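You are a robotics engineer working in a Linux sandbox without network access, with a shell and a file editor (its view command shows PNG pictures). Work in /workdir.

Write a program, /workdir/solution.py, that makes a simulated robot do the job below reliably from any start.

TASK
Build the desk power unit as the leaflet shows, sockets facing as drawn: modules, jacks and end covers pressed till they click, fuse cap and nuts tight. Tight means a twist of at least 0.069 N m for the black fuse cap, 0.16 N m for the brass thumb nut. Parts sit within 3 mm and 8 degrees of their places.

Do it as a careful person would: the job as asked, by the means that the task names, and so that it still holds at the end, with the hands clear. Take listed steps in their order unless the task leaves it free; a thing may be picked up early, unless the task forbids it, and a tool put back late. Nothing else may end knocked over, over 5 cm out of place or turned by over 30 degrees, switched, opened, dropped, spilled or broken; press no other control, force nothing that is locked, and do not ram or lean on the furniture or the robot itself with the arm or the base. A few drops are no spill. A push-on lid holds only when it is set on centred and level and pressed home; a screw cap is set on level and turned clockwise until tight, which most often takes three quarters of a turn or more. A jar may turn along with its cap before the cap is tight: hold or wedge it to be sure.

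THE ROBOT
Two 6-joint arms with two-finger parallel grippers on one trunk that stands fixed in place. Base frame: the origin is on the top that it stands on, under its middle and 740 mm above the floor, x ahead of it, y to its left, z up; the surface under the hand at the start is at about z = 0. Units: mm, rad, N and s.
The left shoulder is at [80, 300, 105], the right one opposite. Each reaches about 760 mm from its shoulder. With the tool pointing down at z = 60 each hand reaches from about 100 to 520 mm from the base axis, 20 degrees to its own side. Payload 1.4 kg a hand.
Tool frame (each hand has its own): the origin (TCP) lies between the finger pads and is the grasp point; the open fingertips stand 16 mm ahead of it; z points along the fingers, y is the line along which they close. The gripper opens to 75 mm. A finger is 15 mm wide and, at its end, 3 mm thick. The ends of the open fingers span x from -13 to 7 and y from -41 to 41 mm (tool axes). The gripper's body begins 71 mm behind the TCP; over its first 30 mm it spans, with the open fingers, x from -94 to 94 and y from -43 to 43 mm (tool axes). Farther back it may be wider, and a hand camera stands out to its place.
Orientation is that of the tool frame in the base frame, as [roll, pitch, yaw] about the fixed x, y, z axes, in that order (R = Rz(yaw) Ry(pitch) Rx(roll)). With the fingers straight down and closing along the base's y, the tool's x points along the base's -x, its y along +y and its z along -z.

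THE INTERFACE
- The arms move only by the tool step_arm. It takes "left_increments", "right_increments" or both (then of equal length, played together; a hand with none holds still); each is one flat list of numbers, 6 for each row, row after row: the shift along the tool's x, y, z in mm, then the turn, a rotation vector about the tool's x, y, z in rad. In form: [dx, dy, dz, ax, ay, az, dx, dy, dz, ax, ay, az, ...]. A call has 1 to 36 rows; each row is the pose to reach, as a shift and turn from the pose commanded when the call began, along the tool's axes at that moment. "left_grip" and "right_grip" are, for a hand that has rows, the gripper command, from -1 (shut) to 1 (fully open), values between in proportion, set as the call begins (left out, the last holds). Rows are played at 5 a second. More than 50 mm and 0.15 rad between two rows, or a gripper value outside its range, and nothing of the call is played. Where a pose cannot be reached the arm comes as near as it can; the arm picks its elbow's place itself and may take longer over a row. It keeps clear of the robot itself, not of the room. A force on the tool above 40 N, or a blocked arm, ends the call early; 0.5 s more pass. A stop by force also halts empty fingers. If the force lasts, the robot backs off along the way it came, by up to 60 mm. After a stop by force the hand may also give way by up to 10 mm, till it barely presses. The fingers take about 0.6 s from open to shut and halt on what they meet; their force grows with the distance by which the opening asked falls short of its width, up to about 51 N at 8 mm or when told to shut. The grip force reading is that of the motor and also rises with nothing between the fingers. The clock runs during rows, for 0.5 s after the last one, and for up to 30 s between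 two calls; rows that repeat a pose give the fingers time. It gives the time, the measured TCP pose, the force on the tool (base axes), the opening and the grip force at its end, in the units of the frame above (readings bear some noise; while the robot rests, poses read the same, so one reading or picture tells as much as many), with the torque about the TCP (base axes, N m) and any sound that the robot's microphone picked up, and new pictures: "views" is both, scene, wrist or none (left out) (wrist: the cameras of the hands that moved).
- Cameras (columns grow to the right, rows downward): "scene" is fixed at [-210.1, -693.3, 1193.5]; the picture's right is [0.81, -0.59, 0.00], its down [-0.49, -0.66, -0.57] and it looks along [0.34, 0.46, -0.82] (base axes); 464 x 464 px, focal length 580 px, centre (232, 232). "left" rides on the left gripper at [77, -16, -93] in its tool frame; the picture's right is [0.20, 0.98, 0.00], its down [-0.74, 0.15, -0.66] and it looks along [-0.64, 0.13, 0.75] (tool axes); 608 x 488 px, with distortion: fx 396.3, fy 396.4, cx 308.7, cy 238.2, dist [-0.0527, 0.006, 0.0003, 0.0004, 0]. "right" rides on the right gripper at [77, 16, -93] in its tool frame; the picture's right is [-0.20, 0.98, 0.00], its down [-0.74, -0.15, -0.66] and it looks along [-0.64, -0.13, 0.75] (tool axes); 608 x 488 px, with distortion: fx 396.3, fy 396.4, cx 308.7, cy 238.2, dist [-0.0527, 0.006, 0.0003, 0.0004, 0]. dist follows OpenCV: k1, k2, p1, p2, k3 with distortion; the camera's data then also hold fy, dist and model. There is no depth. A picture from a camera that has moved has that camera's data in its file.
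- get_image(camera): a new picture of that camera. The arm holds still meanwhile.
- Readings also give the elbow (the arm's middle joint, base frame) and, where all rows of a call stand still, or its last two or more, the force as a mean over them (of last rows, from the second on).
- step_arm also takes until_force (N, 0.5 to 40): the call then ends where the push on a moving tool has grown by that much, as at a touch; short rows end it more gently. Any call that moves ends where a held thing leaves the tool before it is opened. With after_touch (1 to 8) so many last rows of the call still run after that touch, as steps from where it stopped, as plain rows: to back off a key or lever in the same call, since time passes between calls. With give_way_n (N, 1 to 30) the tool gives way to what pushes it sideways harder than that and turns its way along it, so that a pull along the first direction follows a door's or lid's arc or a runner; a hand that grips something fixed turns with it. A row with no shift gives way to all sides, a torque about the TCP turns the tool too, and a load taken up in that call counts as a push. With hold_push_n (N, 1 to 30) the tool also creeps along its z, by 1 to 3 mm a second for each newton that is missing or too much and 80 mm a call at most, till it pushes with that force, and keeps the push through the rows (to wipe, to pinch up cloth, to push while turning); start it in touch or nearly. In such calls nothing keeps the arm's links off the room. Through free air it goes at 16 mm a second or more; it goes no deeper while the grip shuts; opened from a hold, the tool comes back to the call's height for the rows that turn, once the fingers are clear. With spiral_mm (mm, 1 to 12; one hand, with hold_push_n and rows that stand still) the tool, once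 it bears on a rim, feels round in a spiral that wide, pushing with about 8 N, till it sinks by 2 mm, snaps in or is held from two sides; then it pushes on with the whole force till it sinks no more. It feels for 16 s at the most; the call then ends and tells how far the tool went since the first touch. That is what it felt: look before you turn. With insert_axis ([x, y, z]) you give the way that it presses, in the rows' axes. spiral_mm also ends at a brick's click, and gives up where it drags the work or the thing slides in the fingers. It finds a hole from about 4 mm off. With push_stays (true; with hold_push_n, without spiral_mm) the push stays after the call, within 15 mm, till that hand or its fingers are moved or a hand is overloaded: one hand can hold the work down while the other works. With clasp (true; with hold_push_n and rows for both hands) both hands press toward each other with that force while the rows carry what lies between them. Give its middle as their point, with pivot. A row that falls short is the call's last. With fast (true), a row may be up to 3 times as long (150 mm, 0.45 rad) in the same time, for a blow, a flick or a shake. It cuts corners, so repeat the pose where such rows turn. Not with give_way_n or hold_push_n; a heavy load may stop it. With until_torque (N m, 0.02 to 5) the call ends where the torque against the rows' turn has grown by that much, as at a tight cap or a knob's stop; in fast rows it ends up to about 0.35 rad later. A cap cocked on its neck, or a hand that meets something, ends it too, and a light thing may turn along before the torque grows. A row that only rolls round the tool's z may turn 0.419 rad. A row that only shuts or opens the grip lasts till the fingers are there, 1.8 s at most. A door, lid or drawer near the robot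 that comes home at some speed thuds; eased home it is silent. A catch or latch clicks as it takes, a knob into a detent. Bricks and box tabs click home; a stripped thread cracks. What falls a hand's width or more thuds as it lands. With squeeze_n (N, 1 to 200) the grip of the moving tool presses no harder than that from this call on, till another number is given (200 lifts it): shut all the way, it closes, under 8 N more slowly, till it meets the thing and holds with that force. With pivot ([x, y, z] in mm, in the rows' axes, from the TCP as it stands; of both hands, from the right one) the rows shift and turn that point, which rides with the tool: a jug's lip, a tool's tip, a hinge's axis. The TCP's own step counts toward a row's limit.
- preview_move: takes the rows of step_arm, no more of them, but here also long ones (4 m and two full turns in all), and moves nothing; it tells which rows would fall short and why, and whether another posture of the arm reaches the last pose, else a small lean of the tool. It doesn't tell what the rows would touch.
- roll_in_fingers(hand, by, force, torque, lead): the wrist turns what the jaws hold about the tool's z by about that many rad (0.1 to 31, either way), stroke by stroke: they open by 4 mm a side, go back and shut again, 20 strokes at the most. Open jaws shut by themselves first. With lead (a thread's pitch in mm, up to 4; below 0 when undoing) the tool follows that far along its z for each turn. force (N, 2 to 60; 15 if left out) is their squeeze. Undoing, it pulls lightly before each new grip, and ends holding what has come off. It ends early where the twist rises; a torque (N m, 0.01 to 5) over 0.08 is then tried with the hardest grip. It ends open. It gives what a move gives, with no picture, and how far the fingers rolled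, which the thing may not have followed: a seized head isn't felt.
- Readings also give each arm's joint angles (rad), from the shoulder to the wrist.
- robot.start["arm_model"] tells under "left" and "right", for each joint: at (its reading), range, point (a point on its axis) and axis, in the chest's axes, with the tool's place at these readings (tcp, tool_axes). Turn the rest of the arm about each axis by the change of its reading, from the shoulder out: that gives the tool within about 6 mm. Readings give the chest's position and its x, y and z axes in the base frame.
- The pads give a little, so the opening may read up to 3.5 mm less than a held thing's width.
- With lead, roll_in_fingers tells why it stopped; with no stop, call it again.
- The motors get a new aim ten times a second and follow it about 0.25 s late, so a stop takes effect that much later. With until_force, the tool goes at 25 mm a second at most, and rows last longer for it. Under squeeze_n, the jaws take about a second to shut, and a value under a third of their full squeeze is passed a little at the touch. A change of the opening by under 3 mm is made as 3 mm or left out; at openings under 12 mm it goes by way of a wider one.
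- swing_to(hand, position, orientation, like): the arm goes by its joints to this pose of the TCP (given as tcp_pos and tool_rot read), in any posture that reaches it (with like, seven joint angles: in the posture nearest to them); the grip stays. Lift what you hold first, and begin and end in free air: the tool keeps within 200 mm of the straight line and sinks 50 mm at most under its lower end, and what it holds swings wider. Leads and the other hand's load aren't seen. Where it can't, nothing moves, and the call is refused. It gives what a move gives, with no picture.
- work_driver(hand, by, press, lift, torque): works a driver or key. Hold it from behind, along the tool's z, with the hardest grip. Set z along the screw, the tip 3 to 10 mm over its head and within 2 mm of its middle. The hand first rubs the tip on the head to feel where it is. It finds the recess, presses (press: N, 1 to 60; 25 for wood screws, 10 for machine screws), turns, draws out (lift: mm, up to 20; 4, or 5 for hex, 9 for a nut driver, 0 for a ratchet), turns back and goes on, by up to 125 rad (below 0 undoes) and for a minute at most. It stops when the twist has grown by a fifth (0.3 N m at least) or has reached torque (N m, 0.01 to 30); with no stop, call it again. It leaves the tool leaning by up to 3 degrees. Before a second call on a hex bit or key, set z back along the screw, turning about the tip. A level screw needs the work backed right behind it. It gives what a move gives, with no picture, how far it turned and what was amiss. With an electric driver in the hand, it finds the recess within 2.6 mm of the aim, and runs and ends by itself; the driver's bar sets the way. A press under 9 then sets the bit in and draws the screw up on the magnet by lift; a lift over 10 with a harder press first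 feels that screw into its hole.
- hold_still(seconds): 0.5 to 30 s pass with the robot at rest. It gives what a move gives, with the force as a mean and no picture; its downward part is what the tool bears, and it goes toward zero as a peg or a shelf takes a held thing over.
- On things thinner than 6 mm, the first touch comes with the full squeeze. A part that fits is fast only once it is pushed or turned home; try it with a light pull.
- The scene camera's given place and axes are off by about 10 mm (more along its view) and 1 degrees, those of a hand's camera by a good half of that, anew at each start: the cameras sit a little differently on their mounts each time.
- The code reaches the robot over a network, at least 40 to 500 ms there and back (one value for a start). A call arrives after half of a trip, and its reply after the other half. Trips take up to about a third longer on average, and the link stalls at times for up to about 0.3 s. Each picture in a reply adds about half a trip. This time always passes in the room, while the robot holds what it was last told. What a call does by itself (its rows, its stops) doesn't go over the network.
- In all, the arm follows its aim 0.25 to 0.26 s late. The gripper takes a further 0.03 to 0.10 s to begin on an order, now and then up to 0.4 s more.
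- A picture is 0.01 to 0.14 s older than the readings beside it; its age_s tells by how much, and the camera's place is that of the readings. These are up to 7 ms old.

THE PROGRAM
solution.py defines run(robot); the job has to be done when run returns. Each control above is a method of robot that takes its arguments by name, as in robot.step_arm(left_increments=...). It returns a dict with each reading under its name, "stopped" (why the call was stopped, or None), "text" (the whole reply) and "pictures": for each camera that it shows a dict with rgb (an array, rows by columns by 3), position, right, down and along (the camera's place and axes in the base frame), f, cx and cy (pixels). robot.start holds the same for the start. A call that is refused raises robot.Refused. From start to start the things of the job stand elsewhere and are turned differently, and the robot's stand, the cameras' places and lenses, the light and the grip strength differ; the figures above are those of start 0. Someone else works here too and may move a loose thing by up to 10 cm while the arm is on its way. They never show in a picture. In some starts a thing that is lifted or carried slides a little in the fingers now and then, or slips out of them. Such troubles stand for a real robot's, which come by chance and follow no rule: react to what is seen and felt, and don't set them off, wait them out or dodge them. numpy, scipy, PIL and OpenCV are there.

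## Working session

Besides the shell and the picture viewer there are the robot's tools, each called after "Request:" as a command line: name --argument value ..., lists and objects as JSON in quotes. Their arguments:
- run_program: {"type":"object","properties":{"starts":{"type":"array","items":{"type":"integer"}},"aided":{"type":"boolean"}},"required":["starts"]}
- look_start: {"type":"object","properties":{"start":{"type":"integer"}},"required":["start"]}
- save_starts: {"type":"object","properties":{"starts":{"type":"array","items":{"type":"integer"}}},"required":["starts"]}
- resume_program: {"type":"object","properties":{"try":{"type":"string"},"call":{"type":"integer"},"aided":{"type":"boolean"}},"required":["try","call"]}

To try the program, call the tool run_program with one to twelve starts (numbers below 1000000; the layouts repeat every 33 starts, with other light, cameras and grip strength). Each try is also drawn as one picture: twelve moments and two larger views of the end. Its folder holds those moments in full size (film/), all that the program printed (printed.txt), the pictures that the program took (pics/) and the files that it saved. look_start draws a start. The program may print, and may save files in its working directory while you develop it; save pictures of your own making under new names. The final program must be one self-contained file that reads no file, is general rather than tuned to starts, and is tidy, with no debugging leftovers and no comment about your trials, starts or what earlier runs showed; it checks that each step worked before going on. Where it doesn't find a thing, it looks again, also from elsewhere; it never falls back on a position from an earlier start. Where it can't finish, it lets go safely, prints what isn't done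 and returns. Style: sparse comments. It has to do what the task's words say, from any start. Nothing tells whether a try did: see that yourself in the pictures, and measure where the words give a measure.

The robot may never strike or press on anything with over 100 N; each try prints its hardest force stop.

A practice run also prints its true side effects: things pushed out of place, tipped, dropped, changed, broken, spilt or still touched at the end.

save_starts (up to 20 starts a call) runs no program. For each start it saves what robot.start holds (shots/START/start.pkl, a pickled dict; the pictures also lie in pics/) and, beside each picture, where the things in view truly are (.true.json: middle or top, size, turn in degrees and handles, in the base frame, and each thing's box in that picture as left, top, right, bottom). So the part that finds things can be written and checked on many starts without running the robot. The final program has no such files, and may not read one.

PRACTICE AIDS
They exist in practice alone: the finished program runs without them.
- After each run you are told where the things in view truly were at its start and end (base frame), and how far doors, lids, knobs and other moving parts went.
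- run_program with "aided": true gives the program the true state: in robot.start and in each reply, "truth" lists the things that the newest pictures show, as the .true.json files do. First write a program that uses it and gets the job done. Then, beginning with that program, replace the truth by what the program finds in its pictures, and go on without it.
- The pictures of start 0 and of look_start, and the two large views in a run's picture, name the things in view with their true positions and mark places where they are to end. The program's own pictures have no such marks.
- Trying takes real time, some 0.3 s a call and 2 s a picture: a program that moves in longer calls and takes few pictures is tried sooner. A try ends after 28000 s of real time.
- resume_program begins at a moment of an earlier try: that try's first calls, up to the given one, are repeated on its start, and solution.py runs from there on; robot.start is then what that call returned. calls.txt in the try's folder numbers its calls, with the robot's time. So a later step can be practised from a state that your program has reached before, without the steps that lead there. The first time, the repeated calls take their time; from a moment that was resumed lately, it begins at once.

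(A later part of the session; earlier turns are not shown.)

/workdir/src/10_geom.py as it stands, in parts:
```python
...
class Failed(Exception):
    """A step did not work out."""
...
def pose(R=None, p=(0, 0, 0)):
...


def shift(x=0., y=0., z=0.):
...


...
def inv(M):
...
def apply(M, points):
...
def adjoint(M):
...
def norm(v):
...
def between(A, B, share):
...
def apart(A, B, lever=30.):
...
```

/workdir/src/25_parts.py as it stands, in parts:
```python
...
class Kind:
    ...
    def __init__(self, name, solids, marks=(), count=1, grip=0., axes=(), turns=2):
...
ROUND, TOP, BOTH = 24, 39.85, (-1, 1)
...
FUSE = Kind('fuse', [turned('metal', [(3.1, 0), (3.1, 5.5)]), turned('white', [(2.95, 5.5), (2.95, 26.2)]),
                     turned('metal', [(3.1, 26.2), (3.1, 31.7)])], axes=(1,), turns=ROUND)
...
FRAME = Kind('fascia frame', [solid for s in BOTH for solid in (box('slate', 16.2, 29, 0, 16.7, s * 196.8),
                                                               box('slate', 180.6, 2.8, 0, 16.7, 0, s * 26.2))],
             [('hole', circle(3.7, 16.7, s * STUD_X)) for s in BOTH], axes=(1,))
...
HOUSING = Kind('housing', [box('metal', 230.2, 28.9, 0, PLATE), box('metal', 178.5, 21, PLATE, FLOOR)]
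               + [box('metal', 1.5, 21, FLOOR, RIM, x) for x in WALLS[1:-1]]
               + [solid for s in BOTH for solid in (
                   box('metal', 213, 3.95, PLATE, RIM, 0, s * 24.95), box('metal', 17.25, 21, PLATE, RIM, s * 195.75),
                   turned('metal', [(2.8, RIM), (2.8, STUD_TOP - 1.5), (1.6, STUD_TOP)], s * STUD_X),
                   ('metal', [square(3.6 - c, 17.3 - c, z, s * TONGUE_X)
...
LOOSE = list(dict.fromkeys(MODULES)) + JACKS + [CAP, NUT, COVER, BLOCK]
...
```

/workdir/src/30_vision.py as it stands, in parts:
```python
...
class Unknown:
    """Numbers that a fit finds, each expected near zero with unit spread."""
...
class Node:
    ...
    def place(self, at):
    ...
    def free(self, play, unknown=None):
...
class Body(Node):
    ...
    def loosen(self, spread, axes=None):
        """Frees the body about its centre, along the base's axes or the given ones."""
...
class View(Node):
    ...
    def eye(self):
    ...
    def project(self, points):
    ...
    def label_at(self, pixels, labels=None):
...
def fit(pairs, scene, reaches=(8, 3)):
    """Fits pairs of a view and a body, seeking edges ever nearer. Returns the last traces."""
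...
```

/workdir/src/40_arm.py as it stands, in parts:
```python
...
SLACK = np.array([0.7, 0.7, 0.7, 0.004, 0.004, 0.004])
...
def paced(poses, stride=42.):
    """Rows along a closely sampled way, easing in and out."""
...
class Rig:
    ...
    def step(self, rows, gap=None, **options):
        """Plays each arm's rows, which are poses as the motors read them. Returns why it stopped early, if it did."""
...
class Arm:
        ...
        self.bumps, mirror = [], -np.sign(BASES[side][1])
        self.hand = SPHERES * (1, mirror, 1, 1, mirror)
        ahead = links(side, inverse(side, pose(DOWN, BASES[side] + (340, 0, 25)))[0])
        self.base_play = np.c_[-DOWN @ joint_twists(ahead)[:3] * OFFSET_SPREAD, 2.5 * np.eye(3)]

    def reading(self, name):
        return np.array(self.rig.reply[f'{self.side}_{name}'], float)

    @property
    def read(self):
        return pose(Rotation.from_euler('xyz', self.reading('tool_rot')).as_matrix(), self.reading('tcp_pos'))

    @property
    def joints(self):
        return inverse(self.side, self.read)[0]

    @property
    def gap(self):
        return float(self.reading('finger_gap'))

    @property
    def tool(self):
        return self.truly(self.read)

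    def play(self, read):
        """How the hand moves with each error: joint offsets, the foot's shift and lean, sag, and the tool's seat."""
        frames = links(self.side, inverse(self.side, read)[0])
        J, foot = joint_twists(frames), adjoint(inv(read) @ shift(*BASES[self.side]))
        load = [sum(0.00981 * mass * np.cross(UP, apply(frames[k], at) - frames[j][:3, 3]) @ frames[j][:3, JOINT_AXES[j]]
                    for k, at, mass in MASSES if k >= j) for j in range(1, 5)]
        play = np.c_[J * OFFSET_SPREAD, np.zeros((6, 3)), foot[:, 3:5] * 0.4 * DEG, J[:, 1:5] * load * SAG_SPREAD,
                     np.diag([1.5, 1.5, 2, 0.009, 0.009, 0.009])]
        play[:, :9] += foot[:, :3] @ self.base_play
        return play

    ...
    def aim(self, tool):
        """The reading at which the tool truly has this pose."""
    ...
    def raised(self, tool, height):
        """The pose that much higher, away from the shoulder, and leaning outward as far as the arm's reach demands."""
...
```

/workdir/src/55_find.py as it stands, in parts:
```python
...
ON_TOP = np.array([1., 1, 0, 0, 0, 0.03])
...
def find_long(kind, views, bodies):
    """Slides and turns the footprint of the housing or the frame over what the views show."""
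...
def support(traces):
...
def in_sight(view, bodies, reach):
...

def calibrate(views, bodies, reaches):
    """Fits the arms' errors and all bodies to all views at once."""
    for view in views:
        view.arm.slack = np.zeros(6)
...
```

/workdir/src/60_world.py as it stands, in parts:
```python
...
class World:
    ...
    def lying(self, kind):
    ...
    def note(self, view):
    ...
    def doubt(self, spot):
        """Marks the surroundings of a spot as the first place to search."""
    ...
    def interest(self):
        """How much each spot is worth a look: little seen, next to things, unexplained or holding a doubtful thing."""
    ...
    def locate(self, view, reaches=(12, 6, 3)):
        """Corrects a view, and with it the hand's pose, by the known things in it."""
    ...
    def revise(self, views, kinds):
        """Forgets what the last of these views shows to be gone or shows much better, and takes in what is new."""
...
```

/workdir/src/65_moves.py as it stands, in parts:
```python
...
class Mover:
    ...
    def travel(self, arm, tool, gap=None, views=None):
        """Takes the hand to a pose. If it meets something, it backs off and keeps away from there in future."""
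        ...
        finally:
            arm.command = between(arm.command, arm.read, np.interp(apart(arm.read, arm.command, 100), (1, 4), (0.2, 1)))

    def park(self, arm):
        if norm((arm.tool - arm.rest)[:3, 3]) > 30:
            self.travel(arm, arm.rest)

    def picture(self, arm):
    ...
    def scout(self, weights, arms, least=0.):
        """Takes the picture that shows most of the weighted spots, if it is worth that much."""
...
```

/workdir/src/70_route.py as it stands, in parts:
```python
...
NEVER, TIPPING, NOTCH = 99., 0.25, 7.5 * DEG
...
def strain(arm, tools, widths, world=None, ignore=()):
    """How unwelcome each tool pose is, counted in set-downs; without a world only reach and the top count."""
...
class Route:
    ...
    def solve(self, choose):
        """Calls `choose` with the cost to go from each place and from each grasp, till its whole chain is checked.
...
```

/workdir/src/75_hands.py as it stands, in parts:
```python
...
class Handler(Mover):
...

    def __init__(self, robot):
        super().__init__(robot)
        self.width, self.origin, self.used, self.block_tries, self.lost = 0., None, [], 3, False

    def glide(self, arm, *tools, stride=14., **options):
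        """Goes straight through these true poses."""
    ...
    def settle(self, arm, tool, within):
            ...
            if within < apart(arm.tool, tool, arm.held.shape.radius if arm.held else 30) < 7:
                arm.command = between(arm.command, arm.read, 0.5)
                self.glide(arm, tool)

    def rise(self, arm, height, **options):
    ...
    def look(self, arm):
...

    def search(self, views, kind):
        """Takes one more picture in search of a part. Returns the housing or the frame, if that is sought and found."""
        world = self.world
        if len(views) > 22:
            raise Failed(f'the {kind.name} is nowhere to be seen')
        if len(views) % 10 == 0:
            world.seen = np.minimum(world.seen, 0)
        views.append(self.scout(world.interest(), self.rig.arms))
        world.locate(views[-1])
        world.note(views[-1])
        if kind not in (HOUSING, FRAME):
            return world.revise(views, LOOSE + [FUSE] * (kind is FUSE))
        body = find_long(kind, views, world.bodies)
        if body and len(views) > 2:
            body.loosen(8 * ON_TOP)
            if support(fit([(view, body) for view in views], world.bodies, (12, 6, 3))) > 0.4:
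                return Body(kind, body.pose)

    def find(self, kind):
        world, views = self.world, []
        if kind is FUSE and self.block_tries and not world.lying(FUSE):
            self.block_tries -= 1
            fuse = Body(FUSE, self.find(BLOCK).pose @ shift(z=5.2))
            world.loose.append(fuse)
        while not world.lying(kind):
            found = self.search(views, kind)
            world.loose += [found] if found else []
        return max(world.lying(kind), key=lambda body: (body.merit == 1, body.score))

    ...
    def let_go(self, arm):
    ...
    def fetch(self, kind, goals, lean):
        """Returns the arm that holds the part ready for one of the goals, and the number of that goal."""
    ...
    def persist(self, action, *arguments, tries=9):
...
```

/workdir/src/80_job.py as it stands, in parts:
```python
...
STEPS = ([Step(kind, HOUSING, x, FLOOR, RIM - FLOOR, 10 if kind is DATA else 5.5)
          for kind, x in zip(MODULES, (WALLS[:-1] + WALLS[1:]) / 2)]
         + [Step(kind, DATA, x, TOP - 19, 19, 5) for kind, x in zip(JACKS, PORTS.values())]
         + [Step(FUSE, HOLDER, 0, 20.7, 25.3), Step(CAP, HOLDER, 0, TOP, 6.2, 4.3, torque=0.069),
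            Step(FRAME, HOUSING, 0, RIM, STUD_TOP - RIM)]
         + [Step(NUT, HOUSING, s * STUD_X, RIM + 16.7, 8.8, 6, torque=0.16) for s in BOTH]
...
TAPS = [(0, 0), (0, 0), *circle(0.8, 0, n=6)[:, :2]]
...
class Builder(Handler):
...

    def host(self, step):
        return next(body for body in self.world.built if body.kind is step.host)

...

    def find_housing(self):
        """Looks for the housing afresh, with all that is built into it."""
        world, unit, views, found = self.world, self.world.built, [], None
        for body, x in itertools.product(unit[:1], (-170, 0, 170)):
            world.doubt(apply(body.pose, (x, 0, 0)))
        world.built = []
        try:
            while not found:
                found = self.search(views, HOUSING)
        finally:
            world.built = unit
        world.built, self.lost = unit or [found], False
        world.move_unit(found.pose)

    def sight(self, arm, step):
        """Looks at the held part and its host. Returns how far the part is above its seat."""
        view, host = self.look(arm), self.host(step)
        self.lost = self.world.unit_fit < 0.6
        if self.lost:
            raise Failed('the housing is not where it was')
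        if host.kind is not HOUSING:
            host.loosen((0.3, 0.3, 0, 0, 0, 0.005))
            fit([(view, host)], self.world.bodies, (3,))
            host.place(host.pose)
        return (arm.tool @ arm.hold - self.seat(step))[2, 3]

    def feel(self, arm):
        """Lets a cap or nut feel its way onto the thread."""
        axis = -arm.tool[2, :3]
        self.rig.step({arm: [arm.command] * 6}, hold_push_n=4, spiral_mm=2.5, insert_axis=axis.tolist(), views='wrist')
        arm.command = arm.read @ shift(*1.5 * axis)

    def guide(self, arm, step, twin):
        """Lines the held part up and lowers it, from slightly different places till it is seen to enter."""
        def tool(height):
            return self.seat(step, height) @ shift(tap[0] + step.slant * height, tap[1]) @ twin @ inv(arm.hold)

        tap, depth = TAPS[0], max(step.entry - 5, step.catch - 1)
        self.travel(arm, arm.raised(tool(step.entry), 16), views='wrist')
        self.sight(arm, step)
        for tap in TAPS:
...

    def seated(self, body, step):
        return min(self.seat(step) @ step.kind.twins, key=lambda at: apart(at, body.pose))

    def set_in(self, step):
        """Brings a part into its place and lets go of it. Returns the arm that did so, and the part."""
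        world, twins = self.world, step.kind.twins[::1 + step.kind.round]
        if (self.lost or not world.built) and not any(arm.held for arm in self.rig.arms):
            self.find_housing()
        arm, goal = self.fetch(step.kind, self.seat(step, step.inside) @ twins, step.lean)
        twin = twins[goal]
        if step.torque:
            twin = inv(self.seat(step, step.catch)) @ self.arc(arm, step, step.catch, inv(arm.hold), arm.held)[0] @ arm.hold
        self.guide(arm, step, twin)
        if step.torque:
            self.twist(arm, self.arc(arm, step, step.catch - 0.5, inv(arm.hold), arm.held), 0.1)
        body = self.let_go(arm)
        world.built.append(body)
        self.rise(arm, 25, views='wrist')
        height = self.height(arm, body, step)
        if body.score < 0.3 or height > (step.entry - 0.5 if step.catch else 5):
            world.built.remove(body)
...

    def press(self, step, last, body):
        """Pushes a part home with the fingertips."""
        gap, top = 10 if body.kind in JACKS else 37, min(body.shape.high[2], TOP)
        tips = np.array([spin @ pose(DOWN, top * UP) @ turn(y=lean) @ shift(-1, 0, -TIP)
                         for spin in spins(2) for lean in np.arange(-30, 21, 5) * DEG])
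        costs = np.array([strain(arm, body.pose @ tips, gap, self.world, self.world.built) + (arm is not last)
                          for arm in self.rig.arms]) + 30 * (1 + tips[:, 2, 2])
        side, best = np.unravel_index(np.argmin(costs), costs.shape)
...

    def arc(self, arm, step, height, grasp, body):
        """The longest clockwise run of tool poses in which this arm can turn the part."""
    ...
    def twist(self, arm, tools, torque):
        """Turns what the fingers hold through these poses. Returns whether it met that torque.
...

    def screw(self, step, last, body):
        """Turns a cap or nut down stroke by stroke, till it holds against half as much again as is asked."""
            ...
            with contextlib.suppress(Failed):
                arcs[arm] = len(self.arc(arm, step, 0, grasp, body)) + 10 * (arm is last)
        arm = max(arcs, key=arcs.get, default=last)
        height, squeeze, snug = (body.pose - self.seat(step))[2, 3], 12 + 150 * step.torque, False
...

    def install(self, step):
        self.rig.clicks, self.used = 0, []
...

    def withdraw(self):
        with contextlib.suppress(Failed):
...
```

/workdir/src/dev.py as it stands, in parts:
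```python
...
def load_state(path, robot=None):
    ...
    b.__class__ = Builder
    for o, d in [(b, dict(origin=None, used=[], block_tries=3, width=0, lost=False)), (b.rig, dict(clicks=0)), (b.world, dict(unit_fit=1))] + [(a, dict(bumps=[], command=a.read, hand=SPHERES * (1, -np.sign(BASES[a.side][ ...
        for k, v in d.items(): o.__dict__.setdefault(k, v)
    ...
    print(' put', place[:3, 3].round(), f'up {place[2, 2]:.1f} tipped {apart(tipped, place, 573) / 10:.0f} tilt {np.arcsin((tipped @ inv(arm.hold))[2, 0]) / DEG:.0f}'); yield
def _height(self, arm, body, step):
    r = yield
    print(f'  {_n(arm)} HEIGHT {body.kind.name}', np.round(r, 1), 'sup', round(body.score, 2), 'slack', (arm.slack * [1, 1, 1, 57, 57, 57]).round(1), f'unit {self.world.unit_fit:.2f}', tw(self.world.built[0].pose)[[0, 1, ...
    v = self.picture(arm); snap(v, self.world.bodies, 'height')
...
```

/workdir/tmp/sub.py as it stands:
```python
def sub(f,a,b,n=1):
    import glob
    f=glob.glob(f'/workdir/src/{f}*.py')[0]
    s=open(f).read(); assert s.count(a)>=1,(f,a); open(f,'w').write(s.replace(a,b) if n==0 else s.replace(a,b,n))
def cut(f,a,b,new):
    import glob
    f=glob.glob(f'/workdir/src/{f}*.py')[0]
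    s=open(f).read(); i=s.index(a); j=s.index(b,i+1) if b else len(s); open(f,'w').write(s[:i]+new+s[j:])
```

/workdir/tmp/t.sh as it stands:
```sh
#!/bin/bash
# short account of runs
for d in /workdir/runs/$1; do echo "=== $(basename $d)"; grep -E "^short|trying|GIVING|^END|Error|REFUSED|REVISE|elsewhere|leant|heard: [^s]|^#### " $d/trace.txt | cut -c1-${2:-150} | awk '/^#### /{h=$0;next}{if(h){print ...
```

```bash
cd /workdir && cat > tmp/e1.py <<'EOF'
from sub import *
cut('80','    def find_housing(self):','    def seated(', '''    def find_housing(self):
        """Looks for the housing afresh, with all that is built into it."""
        world, unit = self.world, self.world.built
        for body, x in itertools.product(unit[:1], (-170, 0, 170)):
            world.doubt(apply(body.pose, (x, 0, 0)))
        world.built = []
        try:
            unit = self.find_group(unit or [Body(HOUSING, np.eye(4))])
        finally:
            world.built = unit
        self.lost = False

    def check_housing(self):
        self.lost = self.world.unit_fit < self.needed_fit
        if self.lost:
            self.needed_fit *= 0.8
            raise Failed('the housing is not where it was')

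    def sight(self, arm, step):
        """Looks at the held part and its host. Returns where the part is, as seen from its seat."""
        view, host = self.look(arm), self.host(step)
        self.check_housing()
        if host.kind is not HOUSING:
            host.loosen((0.3, 0.3, 0, 0, 0, 0.005))
            fit([(view, host)], self.world.bodies, (3,))
            host.place(host.pose)
        return (inv(self.seat(step)) @ arm.tool @ arm.hold)[:3, 3]

    def wobble(self, arm, step):
        """Turns a cap or nut to and fro on the rim and circles it meanwhile, so that it drops onto the thread."""
        tools = self.arc(arm, step, step.catch, inv(arm.hold), arm.held)
        rows = [arm.aim(shift(radius * np.cos(k), radius * np.sin(k), step.entry - 2 - step.catch)
                        @ tools[min(2 * abs((k + 8) % 16 - 8), len(tools) - 1)])
                for k, radius in enumerate(np.interp(range(33), (0, 25, 32), (0.5, 2.5, 0)))]
        self.play(arm, paced([arm.command] + rows))

    def guide(self, arm, step, twin):
        """Lines the held part up and lowers it, from slightly different places till it is seen to enter."""
        def tool(height):
            return self.seat(step, height) @ shift(tap[0] + step.slant * height, tap[1]) @ twin @ inv(arm.hold)

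        def enters():
            self.glide(arm, tool(depth), stride=2, views='wrist')
            spot = self.sight(arm, step)
            return spot[2] < step.entry - 0.35 * (step.entry - depth) and norm(spot[:2]) < 3

        tap, depth = TAPS[0], max(step.entry - 5, step.catch - 1)
        self.travel(arm, arm.raised(tool(step.entry), 16), views='wrist')
        self.sight(arm, step)
        for tap in TAPS:
            for _ in range(3):
                if strain(arm, tool(step.inside)[None], self.width) >= NEVER or tool(0)[2, 2] > -np.cos(2.5 * step.lean):
                    raise Failed(f'the {step.kind.name} hangs askew')
                self.glide(arm, tool(step.entry + 3), stride=6, views='wrist')
                self.sight(arm, step)
                if apart(arm.tool, tool(step.entry + 3), step.kind.shape.radius) < 1.5:
                    break
                arm.trim()
            self.glide(arm, tool(step.entry + 1.5))
            self.settle(arm, tool(step.entry + 1.5), 0.5 + step.kind.shape.radius / 200)
            if enters():
                break
            if step.torque:
                self.wobble(arm, step)
                if enters():
                    break
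            self.glide(arm, tool(step.entry + 9))
        else:
            raise Failed(f'the {step.kind.name} does not go in')
        if not step.torque:
            heights = np.arange(step.catch, step.inside + 1)
            room = self.world.room(arm, arm.solve(np.array([tool(h) for h in heights]))[0], self.width, [arm.held])
            self.glide(arm, tool(heights[np.argmax(np.minimum(room, 1.5))]), stride=3)

    def height(self, arm, step):
        """How far the newest part stands above its seat, by sight. If it has left its place, it counts as loose again."""
        world, view, body = self.world, self.picture(arm), self.world.built.pop()
        view.hand.append((body.shape, inv(view.pose) @ body.pose))
        world.locate(view)
        view.hand.pop()
        world.built.append(body)
        self.check_housing()
        tries, seat = [], self.seated(body, step)
        for z in np.arange(0, step.entry + 3, 3):
            body.place(shift(z=z) @ seat)
            body.loosen((0.4, 0.4, 3, 0.02, 0.02, 0.02))
            tries.append((support(fit([(view, body)], world.bodies, (6, 3))), body.pose))
        body.score, at = max(tries, key=lambda pair: pair[0])
        height = apply(at - seat, body.shape.centre)[2]
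        body.place(shift(z=height) @ seat)
        if not self.rig.clicks and (body.score < 0.45 or height > (step.entry - 0.5 if step.catch else 5)):
            world.loose.append(world.built.pop())
            raise Failed(f'the {step.kind.name} is not in its place')
        return height

''')
cut('80','    def set_in(self, step):','        gap, top = 10', '''    def set_in(self, step):
        """Brings a part into its place and lets go of it."""
        twins = step.kind.twins[::1 + step.kind.round]
        arm, goal = self.fetch(step.kind, self.seat(step, step.inside) @ twins, step.lean)
        twin, self.rig.clicks = twins[goal], 0
        if step.torque:
            twin = inv(self.seat(step, step.catch)) @ self.arc(arm, step, step.catch, inv(arm.hold), arm.held)[0] @ arm.hold
        self.guide(arm, step, twin)
        if step.torque:
            self.twist(arm, self.arc(arm, step, step.catch - 0.5, inv(arm.hold), arm.held), 0.1)
        self.world.built.append(self.let_go(arm))
        self.rise(arm, 25, views='wrist')
        self.height(arm, step)

    def press(self, step, body):
        """Pushes a part home with the fingertips."""
''')
sub('80',"self.world.built) + (arm is not last)\n","self.world.built) + arm.parked\n")
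sub('80','self.height(arm, body, step)','self.height(arm, step)',0)
sub('80','def screw(self, step, last, body):','def screw(self, step, body):')
sub('80',"grasp, body)) + 10 * (arm is last)\n        arm = max(arcs, key=arcs.get, default=last)","grasp, body)) - 10 * arm.parked\n        arm = max(arcs, key=arcs.get, default=arm)")
sub('80',"            arm.command = between(arm.command, arm.read, 0.5)\n","            arm.trim()\n")
sub('75',"                arm.command = between(arm.command, arm.read, 0.5)\n","                arm.trim()\n")
sub('65',"arm.command = between(arm.command, arm.read, np.interp(apart(arm.read, arm.command, 100), (1, 4), (0.2, 1)))","arm.trim(np.interp(apart(arm.read, arm.command, 100), (1, 4), (0.2, 1)))")
sub('65',"if norm((arm.tool - arm.rest)[:3, 3]) > 30:","if not arm.parked:")
sub('40',"    def play(self, read):",'''    @property
    def parked(self):
        return norm((self.tool - self.rest)[:3, 3]) < 30

    def trim(self, share=0.5):
        """Lets the next move make up for that share of the way by which the hand rests off its command."""
        self.command = between(self.command, self.read, share)

    def play(self, read):''')
cut('80','    def install(self, step):','    def withdraw(', '''    def build_in(self, step):
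        """Does whatever is still missing of a step."""
        world = self.world
        if (self.lost or not world.built) and not any(arm.held for arm in self.rig.arms):
            self.find_housing()
        if len(world.built) < STEPS.index(step) + 2:
            self.set_in(step)
        body = world.built[-1]
        if step.catch:
            (self.screw if step.torque else self.press)(step, body)
        body.place(self.seated(body, step))

    def install(self, step):
        self.used, self.needed_fit = [], 0.6
        self.persist(self.build_in, step)

''')
sub('75',"self.width, self.origin, self.used, self.block_tries, self.lost = 0., None, [], 3, False","self.width, self.origin, self.used, self.block_tries = 0., None, [], 3")
sub('80','''    def host(self, step):''','''    def __init__(self, robot):
        super().__init__(robot)
        self.lost, self.needed_fit = False, 0.6

    def host(self, step):''')
sub('75',"tries=9","tries=12")
cut('75','    def search(self, views, kind):','    def find(self, kind):','''    def search(self, views, kind):
        """Takes one more picture in search of a part."""
        world = self.world
        if len(views) > 22:
            raise Failed(f'the {kind.name} is nowhere to be seen')
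        if len(views) % 10 == 0:
            world.seen = np.minimum(world.seen, 0)
        views.append(self.scout(world.interest(), self.rig.arms))
        world.locate(views[-1])
        world.note(views[-1])

    def find_group(self, group):
        """Searches for a long thing and what is joined to it, till it has been seen from end to end."""
        views, kind = [], group[0].kind
        while True:
            self.search(views, kind)
            rough = find_long(kind, views, self.world.bodies)
            if rough:
                ends = apply(rough.pose, np.outer(BOTH, (kind.shape.high[0] + 25, 0, 0)))
                unseen = [end for end in ends if not any(view.label_at(view.project(end)) for view in views)]
                for end in unseen:
                    self.world.doubt(end)
                if len(views) > (7 if unseen else 2) and fit_group(group, rough.pose, views, self.world.bodies) > 0.4:
                    return group

''')
sub('75','''        while not world.lying(kind):
            found = self.search(views, kind)
            world.loose += [found] if found else []
''','''        if kind is FRAME and not world.lying(FRAME):
            world.loose += self.find_group([Body(FRAME, np.eye(4))])
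        while not world.lying(kind):
            self.search(views, kind)
            world.revise(views, LOOSE + [FUSE] * (kind is FUSE))
''')
sub('55','def calibrate(views','''def fit_group(group, rough, views, others):
    """Fits bodies that are joined to the first of them, from several places near a rough pose. Returns the support."""
    offsets, tries = [inv(group[0].pose) @ body.pose for body in group], []
    for x, y in itertools.product(range(-42, 43, 14), (-10, 10)):
        drift = Unknown(6)
        for body, offset in zip(group, offsets):
            body.place(rough @ shift(x, y) @ offset)
            body.free(adjoint(inv(offset)) * 8 * ON_TOP, drift)
        for view in views:
            view.place(view.home)
            view.free(adjoint(inv(view.arm.mount)) * SLACK)
        traces = fit([(view, body) for view in views for body in in_sight(view, group, 500)], group + others, (16, 8, 3))
        tries.append((support(traces), group[0].pose))
    score, at = max(tries, key=lambda pair: pair[0])
    for body, offset in zip(group, offsets):
        body.place(at @ offset)
    return score


def calibrate(views''')
sub('dev',"def _height(self, arm, body, step):\n    r = yield\n","def _height(self, arm, step):\n    body = self.world.built[-1]; r = yield\n")
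sub('dev',"width=0, lost=False)","width=0, lost=False, needed_fit=.6)")
EOF
cd tmp && python3 e1.py && cd .. && ./mk x8 && cat tmp/lib.py | head -40 && cat tmp/stud.py | head -20
```

```text
import os
os.environ['OMP_NUM_THREADS']=os.environ['OPENBLAS_NUM_THREADS']='1'
import pickle,glob,json,time,sys
for f in sorted(glob.glob('/workdir/src/[0-9]*.py'))+['/workdir/src/dev.py']: exec(compile(open(f).read(),f,'exec'))
def pose_of(r,h): return pose(Rotation.from_euler('xyz',r[h+'_tool_rot']).as_matrix(),r[h+'_tcp_pos'])
def sheet(ims,c,f='/workdir/tmp/m.png',k=1):
    ims=list(ims)
    while len(ims)%c: ims.append(ims[0]*0)
    g=np.vstack([np.hstack(ims[i:i+c]) for i in range(0,len(ims),c)])
    cv2.imwrite(f,cv2.resize(g,None,fx=k,fy=k,interpolation=cv2.INTER_AREA))
LC=np.uint8([(0,0,0),(110,140,110),(80,100,80),(50,50,50),(140,140,140),(255,255,255),(0,0,255),(0,128,255),(0,255,255),(0,255,0),(255,0,0),(255,0,200)])
def plan_view(w,text=''):
    im=np.zeros(CELLS+(3,),np.uint8);im[w.inside>0]=(70,90,70);im[(w.votes>.3)]+=np.uint8((40,50,40));im[(w.votes<-.3)&(w.inside<0)]=(0,0,70)
    for b in [w.stand]+w.bodies:
        for s,p in zip(b.shape.solids,b.shape.paints[b.shape.starts]): fill(im,cells(apply(b.pose,s)),tuple(PALETTE[p][::-1]*1.25))
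    im=im[::-1,::-1][50:-50,40:-40].copy();cv2.putText(im,text,(4,26),0,1,(0,255,255),2)
    return im
def at_call(run,ck,n):
    """state of a checkpoint with the reply of call n"""
    b=load_state(f'/workdir/runs/{run}/ck_{ck}.pkl'); b.rig.robot=Replay('/workdir/runs/'+run,n); b.rig.reply=b.rig.robot.start
    for a in b.rig.arms: a.slack=np.zeros(6); a.command=a.read
    return b
import os; os.environ['QUIET']='1'
exec(open('tmp/lib.py').read())
K=Kind('stud',[turned('metal',[(2.8,RIM),(2.8,STUD_TOP-1.5),(1.6,STUD_TOP)])])
for ck,ns in (357,(374,375)),(381,(396,440,487,492)),(523,(528,539,544,554,569,584,605)):
  for n in ns:
    b=at_call('018_start11',ck,n);a=b.rig.arms[0];v=b.picture(a);w=b.world
    for _ in range(3): w.locate(v)
    if n<535: s=Body(K,w.built[0].pose@shift(STUD_X));s.loosen((2,2,0,0,0,0));sc=w.built[1:];t=fit([(v,s)],sc,(8,4,3))
    else:
        R=[]
        for z in 0,3,6: s=Body(NUT,w.built[0].pose@shift(-STUD_X,0,RIM+16.7+z));s.loosen((2,2,3,0,0,0));t=fit([(v,s)],w.built,(8,4,3));R.append((support(t),s,t))
        _,s,t=max(R,key=lambda r:r[0])
    if n<535: s=Body(K,w.built[0].pose@shift(-STUD_X));s.loosen((2,2,0,0,0,0));t=fit([(v,s)],sc,(8,4,3))
    print(n,round(w.unit_fit,2),(inv(w.built[0].pose)@s.pose)[:3,3].round(1),round(support(t),2),'eye',apply(inv(w.built[0].pose),v.eye).round())
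```

```bash
cd /workdir && echo '/workdir/runs/018_start11/ck_611.pkl' > tmp/resume.txt && echo 20 > tmp/last.txt && ./mk x8 && ls runs | tail -8 && ls runs/018_start11/ck* && head -3 runs/018_start11/calls.txt | cut -c1-150 && grep -n "^ *611\b" runs/018_start11/calls.txt | cut -c1-150; grep "checkpoint 611" runs/018_start11/trace.txt
```

```text
016_start17
016_start5
017_start11
018_start11
019_start0
020_start0
021_start11
022_start11
runs/018_start11/ck_323.pkl
runs/018_start11/ck_357.pkl
runs/018_start11/ck_381.pkl
runs/018_start11/ck_509.pkl
runs/018_start11/ck_523.pkl
runs/018_start11/ck_611.pkl
1 1.8 s step_arm
2 3.3 s step_arm
3 5.8 s step_arm
611:611 1543.9 s step_arm
== checkpoint 611 step 16 t=1543.9 cpu=48 mem=140
```

Request:
resume_program --try "018_start11" --call 611

```text
start 11: the program ran to its end; ended at 2415 s after 290 calls; force stops 0; side effects: none; picture: runs/023_start11/film.png
truly, at the start (base frame, mm): cartridge fuse middle [423.0, -176.0, 21.0], turned -93.0 degrees; fascia frame middle [379.0, 162.0, 9.0], turned -88.0 degrees; black switch module middle [182.0, 231.0, 11.0], turned -127.0 degrees; yellow fuse module middle [245.0, 518.0, 23.0], turned -102.0 degrees; white socket module middle [188.0, 445.0, 20.0], turned -125.0 degrees; white socket module middle [371.0, 426.0, 20.0], turned -74.0 degrees; white socket module middle [298.0, 433.0, 20.0], turned -89.0 degrees; red socket module middle [555.0, 457.0, 20.0], turned 127.0 degrees; grey charger module middle [334.0, 549.0, 11.0], turned -65.0 degrees; black data module middle [209.0, -192.0, 20.0], turned -52.0 degrees; blue number module middle [302.0, -279.0, 11.0], turned -104.0 degrees; blue data jack middle [70.0, 91.0, 7.0], turned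 -47.0 degrees; green data jack middle [476.0, -202.0, 7.0], turned -179.0 degrees; orange data jack middle [464.0, 37.0, 7.0], turned -38.0 degrees; purple data jack middle [513.0, -145.0, 7.0], turned -148.0 degrees; black fuse cap middle [404.0, -245.0, 10.0], turned 79.0 degrees
truly, at the end (base frame, mm): fascia frame middle [284.0, 135.0, 37.0], turned -89.0 degrees; black switch module middle [281.0, 304.0, 28.0], turned 91.0 degrees; yellow fuse module middle [282.0, 281.0, 29.0], turned 90.0 degrees; white socket module middle [282.0, 247.0, 26.0], turned -89.0 degrees; white socket module middle [283.0, 202.0, 26.0], turned -89.0 degrees; white socket module middle [284.0, 157.0, 26.0], turned -90.0 degrees; red socket module middle [285.0, 112.0, 26.0], turned -89.0 degrees; grey charger module middle [286.0, 79.0, 26.0], turned 90.0 degrees; black data module middle [287.0, 22.0, 26.0], turned -89.0 degrees; blue data jack middle [286.0, 54.0, 42.0], turned 89.0 degrees; green data jack middle [287.0, 33.0, 42.0], turned 93.0 degrees; orange data jack middle [287.0, 12.0, 42.0], turned 91.0 degrees; black fuse cap middle [281.0, 281.0, 56.0], turned 164.0 degrees; brass thumb nut middle [280.0, 332.0, 52.0], turned 176.0 degrees; black end cover middle [395.0, 485.0, 20.0], turned -80.0 degrees; black end cover middle [487.0, 539.0, 9.0], turned -173.0 degrees
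```

```bash
cd /workdir; tmp/t.sh '023*'; grep -vE "glide|load gap|travel" runs/023_start11/trace.txt | cut -c1-130 | head -70
```

```text
=== 023_start11
#### STEP 17 thumb nut
trying again: the right hand fell short
trying again: the thumb nut is not in its place
trying again: the housing is not where it was
trying again: stopped in row 7 (right hand): the held thing left the tool; the commanded pose is now the measured one
  703 REVISE +fuse cap[ 49. 571.  10.] +fuse cap[241. 684.  10.]
  707 REVISE -fuse cap[241. 684.  10.] +fuse cap[ 80. 557.  10.]
  708 REVISE -fuse cap[ 49. 571.  10.] -fuse cap[ 80. 557.  10.]
  710 REVISE +fuse cap[ 233. -174.   10.]
  714 REVISE -fuse cap[ 233. -174.   10.]
  721 REVISE +fuse cap[207. 679.  10.]
  722 REVISE -fuse cap[207. 679.  10.]
trying again: the thumb nut is nowhere to be seen
  727 REVISE +fuse cap[150. -62.  10.]
  728 REVISE +fuse cap[347. 383.  10.]
  729 REVISE -fuse cap[346. 383.  10.]
  730 REVISE -fuse cap[150. -62.  10.]
  732 REVISE +fuse cap[ 53. 484.  10.]
  735 REVISE -fuse cap[ 53. 484.  10.]
trying again: the thumb nut is nowhere to be seen
  753 REVISE +fuse cap[395. 350.  10.]
  754 REVISE -fuse cap[395. 350.  10.]
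  755 REVISE +fuse cap[ 155. -137.   10.]
  756 REVISE -fuse cap[ 155. -137.   10.]
      2 trying again: the thumb nut is nowhere to be seen
  806 REVISE +fuse cap[340. 676.  10.]
  807 REVISE -fuse cap[340. 676.  10.]
  809 REVISE +fuse cap[ 647. -276.   10.]
  810 REVISE +fuse cap[ 478. -423.   10.]
  812 REVISE -fuse cap[ 647. -276.   10.] -fuse cap[ 478. -423.   10.]
trying again: the thumb nut is nowhere to be seen
  827 REVISE +fuse cap[416. 339.  10.]
  828 REVISE -fuse cap[416. 339.  10.]
  832 REVISE +fuse cap[233. -49.  10.]
  833 REVISE -fuse cap[234. -49.  10.]
trying again: the thumb nut is nowhere to be seen
  849 REVISE +fuse cap[343. 342.  10.]
  850 REVISE -fuse cap[344. 342.  10.]
  851 REVISE +thumb nut[321. -97.  12.]
  855 REVISE +fuse cap[ 652. -349.   10.]
  860 REVISE -fuse cap[ 652. -349.   10.]
  862 REVISE +fuse cap[428. -20.  10.]
  863 REVISE -fuse cap[428. -20.  10.] +fuse cap[418. 161.  10.]
  867 REVISE +fuse cap[370. 275.  10.]
  868 REVISE -fuse cap[418. 161.  10.] -fuse cap[370. 275.  10.]
  870 REVISE -end cover[488. 538.   9.] +end cover[488. 538.   9.]
trying again: the thumb nut is nowhere to be seen
  889 REVISE +fuse cap[ 553. -364.   10.]
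  892 REVISE +fuse cap[ 405. -411.   10.]
  893 REVISE -fuse cap[ 405. -411.   10.]
  896 REVISE -fuse cap[ 553. -364.   10.]
GIVING UP the thumb nut is nowhere to be seen
END built 17 t=2415.2
resume /workdir/runs/018_start11/ck_611.pkl 0.8
#### STEP 17 thumb nut
 take thumb nut at [ 139. -296.    7.] up 1.0 right tilt 22 w 25 cost 2.1 via [[300.0, -280.0]]
  613 look r slack [ 0.4 -0.2 -0.5 -0.8  0.3 -0.3] unit 0.00 [283.2 147.5 -89.7]
  613 inspect thumb nut True [ 0.   -0.01  0.    0.    0.    3.49] thumb nut 1.33
  615 wait (5, 0) {'squeeze_n': 30} moved [ 0.   0.3 -0.4] gap 24.0 26.0 F [-0.4, -0.1, -0.4]
 put [ 300. -280.    0.] up 1.0 tipped 0 tilt 23
  617 look r slack [0. 0. 0. 0. 0. 0.] unit 0.00 [283.2 147.5 -89.7]
 take thumb nut at [ 300. -280.    7.] up 1.0 right tilt 0 w 25 cost 0.0 via []
  621 look r slack [ 1.2  0.5 -0.2  0.3  0.  -0.1] unit 0.86 [283.3 147.7 -89.6]
  621 inspect thumb nut True [-0.01  0.01  0.    0.    0.    5.96] thumb nut 1.23
  624 wait (5, 0) {'squeeze_n': 30} moved [ 0.1  0.1 -0.2] gap 24.0 26.5 F [0.8, 0.6, 0.1]
  626 look r slack [-0.3  0.2 -1.  -0.   0.5 -0. ] unit 0.80 [283.4 147.7 -89.6]
  626 sight [ 0.2  0.1 25.8] tilt [ 0.2 -0.5]
  627 look r slack [ 0.8  1.3 -3.8 -0.6  0.3 -0.2] unit 0.82 [283.2 148.1 -89.7]
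  627 sight [ 2.9  1.4 14.5] tilt [-0.8  0.7]
  628 look r slack [ 2.1  1.9 -3.7 -0.6  0.2  0.1] unit 0.81 [282.9 148.3 -89.7]
  628 sight [ 1.8  1.9 11.4] tilt [-0.1  0.3]
  629 look r slack [ 3.   2.2 -3.5 -0.6  0.3  0.1] unit 0.81 [282.6 148.4 -89.8]
  629 sight [ 2.2  2.1 10.5] tilt [-0.5  0.1]
  634 look r slack [ 3.4  2.1 -4.5 -0.7  0.5  0.1] unit 0.81 [282.6 148.4 -89.8]
  634 sight [ 1.8  2.  10.6] tilt [-0.6 -0.3]
  636 look r slack [ 3.5  2.1 -4.8 -0.7  0.5  0.1] unit 0.81 [282.5 148.4 -89.8]
  636 sight [ 1.9  2.1 10.6] tilt [-0.6 -0.2]
  638 look r slack [ 1.7  1.3 -3.5 -0.5  0.3 -0.1] unit 0.79 [282.9 148.1 -89.8]
  638 sight [-5.2 -5.2 11.9] tilt [1.1 1.1]
  639 look r slack [ 0.7  0.5 -3.2 -0.5  0.1 -0.3] unit 0.80 [283.1 147.8 -89.8]
  639 sight [-4.9 -4.  11.7] tilt [0.8 1.1]
  640 look r slack [ 1.1  0.7 -3.6 -0.5  0.1 -0.3] unit 0.80 [283.  147.9 -89.8]
  640 sight [-1.6 -0.4 12.2] tilt [0.2 0.4]
  645 look r slack [ 1.2  0.5 -5.4 -0.4  0.1 -0.3] unit 0.81 [283.  147.9 -89.8]
  645 sight [-1.3 -0.1 12.1] tilt [ 0.5 -0.4]
  647 look r slack [ 2.1  0.9 -5.4 -0.5  0.5 -0.3] unit 0.82 [282.8 148.  -89.8]
  647 sight [ 1.3  5.5 12.4] tilt [-0.1 -0.8]
  649 look r slack [ 2.5  1.8 -5.2 -0.7  0.3 -0.2] unit 0.81 [282.8 148.3 -89.8]
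  649 sight [ 6.   2.  13.4] tilt [-0.9  0.4]
  650 look r slack [ 3.2  2.1 -5.8 -0.9  0.2 -0.2] unit 0.81 [282.6 148.4 -89.8]
  650 sight [ 5.8  2.  13.5] tilt [-1.3 -0.6]
  651 look r slack [ 3.7  2.3 -6.2 -0.9  0.2 -0.1] unit 0.81 [282.5 148.5 -89.8]
  651 sight [ 6.   2.  13.7] tilt [-1.1 -0.8]
  656 look r slack [  4.9   2.3 -10.4  -0.3   0.5   0.1] unit 0.81 [282.4 148.5 -89.9]
  656 sight [ 5.5  3.  13.8] tilt [-0.5 -0.4]
  658 look r slack [ 3.3  1.7 -7.7 -0.5  0.6 -0. ] unit 0.81 [282.6 148.3 -89.8]
  658 sight [ 2.3  2.3 10.7] tilt [-0.9 -0.7]
  660 look r slack [ 3.8  2.5 -6.2 -0.8  0.4  0.1] unit 0.81 [282.5 148.5 -89.8]
  660 sight [ 2.2  2.1 11.2] tilt [-0.1  0.5]
  661 look r slack [ 4.   2.6 -5.8 -0.9  0.3  0.2] unit 0.81 [282.5 148.6 -89.8]
  661 sight [ 2.1  2.1 11.3] tilt [-0.5 -0.1]
  662 look r slack [ 4.1  2.7 -5.9 -0.9  0.3  0.1] unit 0.81 [282.5 148.6 -89.8]
  662 sight [ 2.2  2.3 11.4] tilt [-0.5 -0.2]
  667 look r slack [ 4.5  2.4 -8.  -0.7  0.4  0.2] unit 0.81 [282.4 148.5 -89.8]
  667 sight [ 2.3  2.1 11.6] tilt [-0.3 -0.8]
   [668] right hand out of reach, approached as far as the arm can: row 3 (row 3: joint 6 at its end (1 is at the shoulder); short
trying again: the right hand fell short
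  671 wait () {'views': 'wrist'} moved [0. 0. 0.] gap 23.5 27.2 F [-0.5, -0.9, -1.4]
  672 look r slack [-0.   0.7  0.4  0.1 -0.1  0.2] unit 0.87 [283.  147.9 -89.6]
  672 sight [-1.1 -0.9 25.5] tilt [ 0.3 -0.1]
  673 look r slack [-0.3  0.5  1.  -0.1  0.2 -0.1] unit 0.87 [283.5 147.2 -89.6]
  673 sight [-0.2  0.  11.6] tilt [0.5 0.2]
  678 look r slack [-1.2  0.7  0.6 -0.3  0.2  0.1] unit 0.85 [283.4 147.2 -89.5]
  678 sight [0.2 0.5 5.8] tilt [0.5 0.3]
   [679] stopped in row 3 (right hand): the torque grew by the amount asked; the commanded pose is now the measured one
  680 twist arc 40 tq 0.10 turned 96 True M [ 0.01 -0.04 -0.24] F [3.  4.3 5.1] lag [-2.2  1.5 -1.7  0.2 -0.9  1.1]
  682 HEIGHT thumb nut 7.7 sup 0.91 slack [-1.  -0.7 -0.7  0.3  0.4  0.5] unit 0.83 [283.1 147.3 -89.5]
  683 HEIGHT thumb nut 7.1 sup 0.91 slack [ 0.7  0.5 -0.8  0.   0.6 -0. ] unit 0.80 [282.9 147.5 -89.6]
  685 wait (4, 0) {'squeeze_n': 36.0} moved [-0.4 -0.5  0. ] gap 23.5 33.3 F [2.1, 2.8, 1.9]
  686 twist arc 244 tq 0.10 turned -210 False M [-0.23  0.13  0.05] F [3.  2.6 4.3] lag [-0.8  0.7 -0.2 -0.5 -0.  -0.5]
  687 wait (3, np.float64(36.95744987820967)) {} moved [ 0.2 -0.1  0.1] gap 37.5 0.1 F [-1.1, 0.0, 0.2]
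trying again: the thumb nut is not in its place
 take thumb nut at [284. -50.  60.] up 1.0 right tilt 0 w 25 cost 0.1 via []
```

```bash
cd /workdir && grep -E "^  6(2[4-9]|3[0-6]|5[0-6]|7[2-9]|8[0-9]|9[0-9]) (glide|load|travel|HEI|sight)|\[6(68|[89].)\]" runs/023_start11/trace.txt | cut -c1-150 | head -60; cd runs/023_start11 && python3 ../../tmp/mos.py /workdir/tmp/m.png 2 0.9 0 v626.jpg v656.jpg v678.jpg v683.jpg
```

```text
  625 glide [ 299.1 -280.5   66. ] miss [ 0.1 -0.2 -0.8] [-0.   0.1 -0.1] F [1.0, 0.1, -2.2]
  625 load gap -1.0 sup 0.77 moved [ 0.46 -0.41 -0.   -0.05  0.06 -0.19]
  626 travel r [285. -51.  91.] miss [ 0.3 -0.1 -0.2]
  626 load gap -1.0 sup 0.94 moved [ 0.12  0.   -0.22 -0.01  0.06 -0.19]
  626 sight [ 0.2  0.1 25.8] tilt [ 0.2 -0.5]
  627 glide [284.3 -51.2  77.5] miss [ 0.  -0.8 -0.3] [-0.2  0.3 -0.2] F [-1.6, 0.5, -2.0]
  627 load gap -1.0 sup 0.92 moved [ 0.16  0.01 -0.21 -0.09 -0.02 -0.11]
  627 sight [ 2.9  1.4 14.5] tilt [-0.8  0.7]
  628 glide [283.9 -50.7  77.2] miss [ 0.3 -0.7 -0.4] [-0.1  0.2  0.3] F [0.5, 1.3, 0.0]
  628 load gap -1.0 sup 0.92 moved [ 0.28  0.02 -0.13  0.06 -0.   -0.18]
  628 sight [ 1.8  1.9 11.4] tilt [-0.1  0.3]
  629 glide [283.6 -51.1  76.2] miss [ 0.6 -1.4 -1.2] [-0.3 -0.1  0.1] F [-1.0, -5.4, -6.0]
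  629 load gap -1.0 sup 0.92 moved [ 0.15  0.01 -0.07 -0.29 -0.25 -0.15]
  629 sight [ 2.2  2.1 10.5] tilt [-0.5  0.1]
  630 glide [283.7 -51.3  76.5] miss [ 1.3 -1.7  0.6] [-0.7 -0.6 -0.3] F [0.9, -1.1, 0.2]
  631 glide [283.5 -51.4  76.6] miss [ 1.2 -1.7  0.7] [-0.2 -0.8 -0.1] F [4.1, 2.7, 1.2]
  632 glide [283.5 -51.3  75.9] miss [ 1.2 -1.6  0.1] [-0.4 -0.7 -0.1] F [2.4, 1.6, -0.4]
  633 glide [283.5 -51.2  76.4] miss [ 1.2 -1.5  0.6] [-0.5 -0.4 -0.2] F [0.6, -4.3, -1.0]
  634 glide [283.5 -51.2  75. ] miss [ 1.2 -1.5  4.5] [-0.6 -0.5 -0.2] F [1.6, 0.5, 8.1]
  634 load gap -1.0 sup 0.92 moved [ 0.04  0.01 -0.09 -0.03 -0.45 -0.23]
  634 sight [ 1.8  2.  10.6] tilt [-0.6 -0.3]
  636 glide [283.6 -51.1  74.8] miss [ 1.7 -1.5  4.4] [-0.6 -0.8 -0.5] F [2.7, 0.2, 10.1]
  636 load gap -1.0 sup 0.91 moved [ 0.12 -0.01 -0.95 -0.08 -0.53 -0.34]
  636 sight [ 1.9  2.1 10.6] tilt [-0.6 -0.2]
  650 glide [284.  -54.7  72.8] miss [ 1.  -3.9  0.9] [-1.3 -0.9 -0.4] F [-2.8, -2.2, 8.1]
  650 load gap -1.2 sup 0.94 moved [ 0.02 -0.   -0.09  0.08 -0.23 -0.45]
  650 sight [ 5.8  2.  13.5] tilt [-1.3 -0.6]
  651 glide [284.  -54.9  73.2] miss [ 1.3 -4.3  1.5] [-1.1 -0.9 -0.2] F [-0.4, -1.2, 12.8]
  651 load gap -1.2 sup 0.95 moved [-0.01  0.01  0.01  0.01 -0.06 -0.44]
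  651 sight [ 6.   2.  13.7] tilt [-1.1 -0.8]
  652 glide [284.1 -55.1  73.5] miss [ 1.5 -4.6  3.3] [-1.2 -0.8 -0.3] F [-0.7, -1.9, 13.2]
  653 glide [284.  -55.   73.1] miss [ 1.4 -4.5  2.9] [-1.  -0.9 -0.4] F [-1.5, -1.7, 19.4]
  654 glide [284.7 -55.2  72.7] miss [ 2.1 -4.7  2.5] [-0.9 -0.9 -0.8] F [-3.0, -1.3, 19.0]
  655 glide [284.6 -54.6  72.5] miss [ 2.  -4.1  2.3] [-1.1 -0.8 -0.6] F [-3.6, -5.1, 21.2]
  656 glide [284.2 -54.5  69.1] miss [ 1.6 -4.   4.2] [-1.5 -1.1 -0.5] F [-3.5, -3.1, 26.0]
  656 load gap -1.5 sup 0.92 moved [ 0.1   0.02 -0.36  0.1  -1.3  -0.49]
  656 sight [ 5.5  3.  13.8] tilt [-0.5 -0.4]
   [668] right hand out of reach, approached as far as the arm can: row 3 (row 3: joint 6 at its end (1 is at the shoulder); short by 1.0 mm and 0.122
  672 travel r [283. -49.  83.] miss [ 0.1 -0.2  1.2]
  672 load gap -1.5 sup 0.81 moved [-0.05  0.01  0.12 -0.05 -0.01 -0.5 ]
  672 sight [-1.1 -0.9 25.5] tilt [ 0.3 -0.1]
  673 glide [285.1 -49.6  68.9] miss [ 0.7 -0.4  0.2] [0.  0.3 0.3] F [1.3, 0.8, 0.1]
  673 load gap -1.5 sup 0.84 moved [ 0.12  0.05 -0.2  -0.04  0.02 -0.55]
  673 sight [-0.2  0.  11.6] tilt [0.5 0.2]
  674 glide [285.7 -50.8  67.1] miss [ 0.7 -0.9  0.1] [0.5 0.2 0.7] F [-0.2, 0.8, 0.2]
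  675 glide [285.9 -49.8  66.7] miss [ 0.9  0.1 -0.2] [ 0.  -0.   0.2] F [1.9, 0.4, -0.4]
  676 glide [285.8 -49.8  66.7] miss [ 0.8  0.1 -0.2] [ 0.  -0.   0.2] F [2.3, 1.5, -0.3]
  677 glide [285.2 -49.9  66.2] miss [ 0.2  0.  -0.7] [ 0.   0.1 -0.3] F [2.1, 1.7, -1.3]
  678 glide [284.8 -49.9  62.1] miss [-0.2 -0.   0.5] [ 0.1  0.1 -0.4] F [2.1, 0.7, 1.6]
  678 load gap -1.5 sup 0.87 moved [ 0.2   0.06 -0.08  0.1   0.5  -0.55]
  678 sight [0.2 0.5 5.8] tilt [0.5 0.3]
  682 glide [284.5 -47.3  86.4] miss [-0.6  0.2 -1.4] [-0.1  0.   0.4] F [-0.1, 1.0, -1.2]
  682 HEIGHT thumb nut 7.7 sup 0.91 slack [-1.  -0.7 -0.7  0.3  0.4  0.5] unit 0.83 [283.1 147.3 -89.5]
  683 travel r [285. -51.  86.] miss [-0.3 -0.3 -0.2]
  683 HEIGHT thumb nut 7.1 sup 0.91 slack [ 0.7  0.5 -0.8  0.   0.6 -0. ] unit 0.80 [282.9 147.5 -89.6]
  684 glide [285.3 -50.4  72.4] miss [-0.1  0.2  0.5] [ 0.  -0.2  0.4] F [0.7, 1.4, 0.1]
  690 glide [283.3 -50.2 103.8] miss [-0.4  1.  -0.9] [-0.   0.  -0.1] F [0.5, -0.6, -2.1]
  691 travel r [283. -51. 117.] miss [-0.7 -0.7  0.6]
  692 glide [283.1 -50.3  75.8] miss [-0.9 -0.3  0.9] [ 0.1  0.2 -0.1] F [0.0, 0.4, 1.4]
  693 glide [283.7 -50.1  75.3] miss [-0.3 -0.1  0.4] [ 0.1  0.3 -0.1] F [-1.2, -1.7, -1.3]
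```

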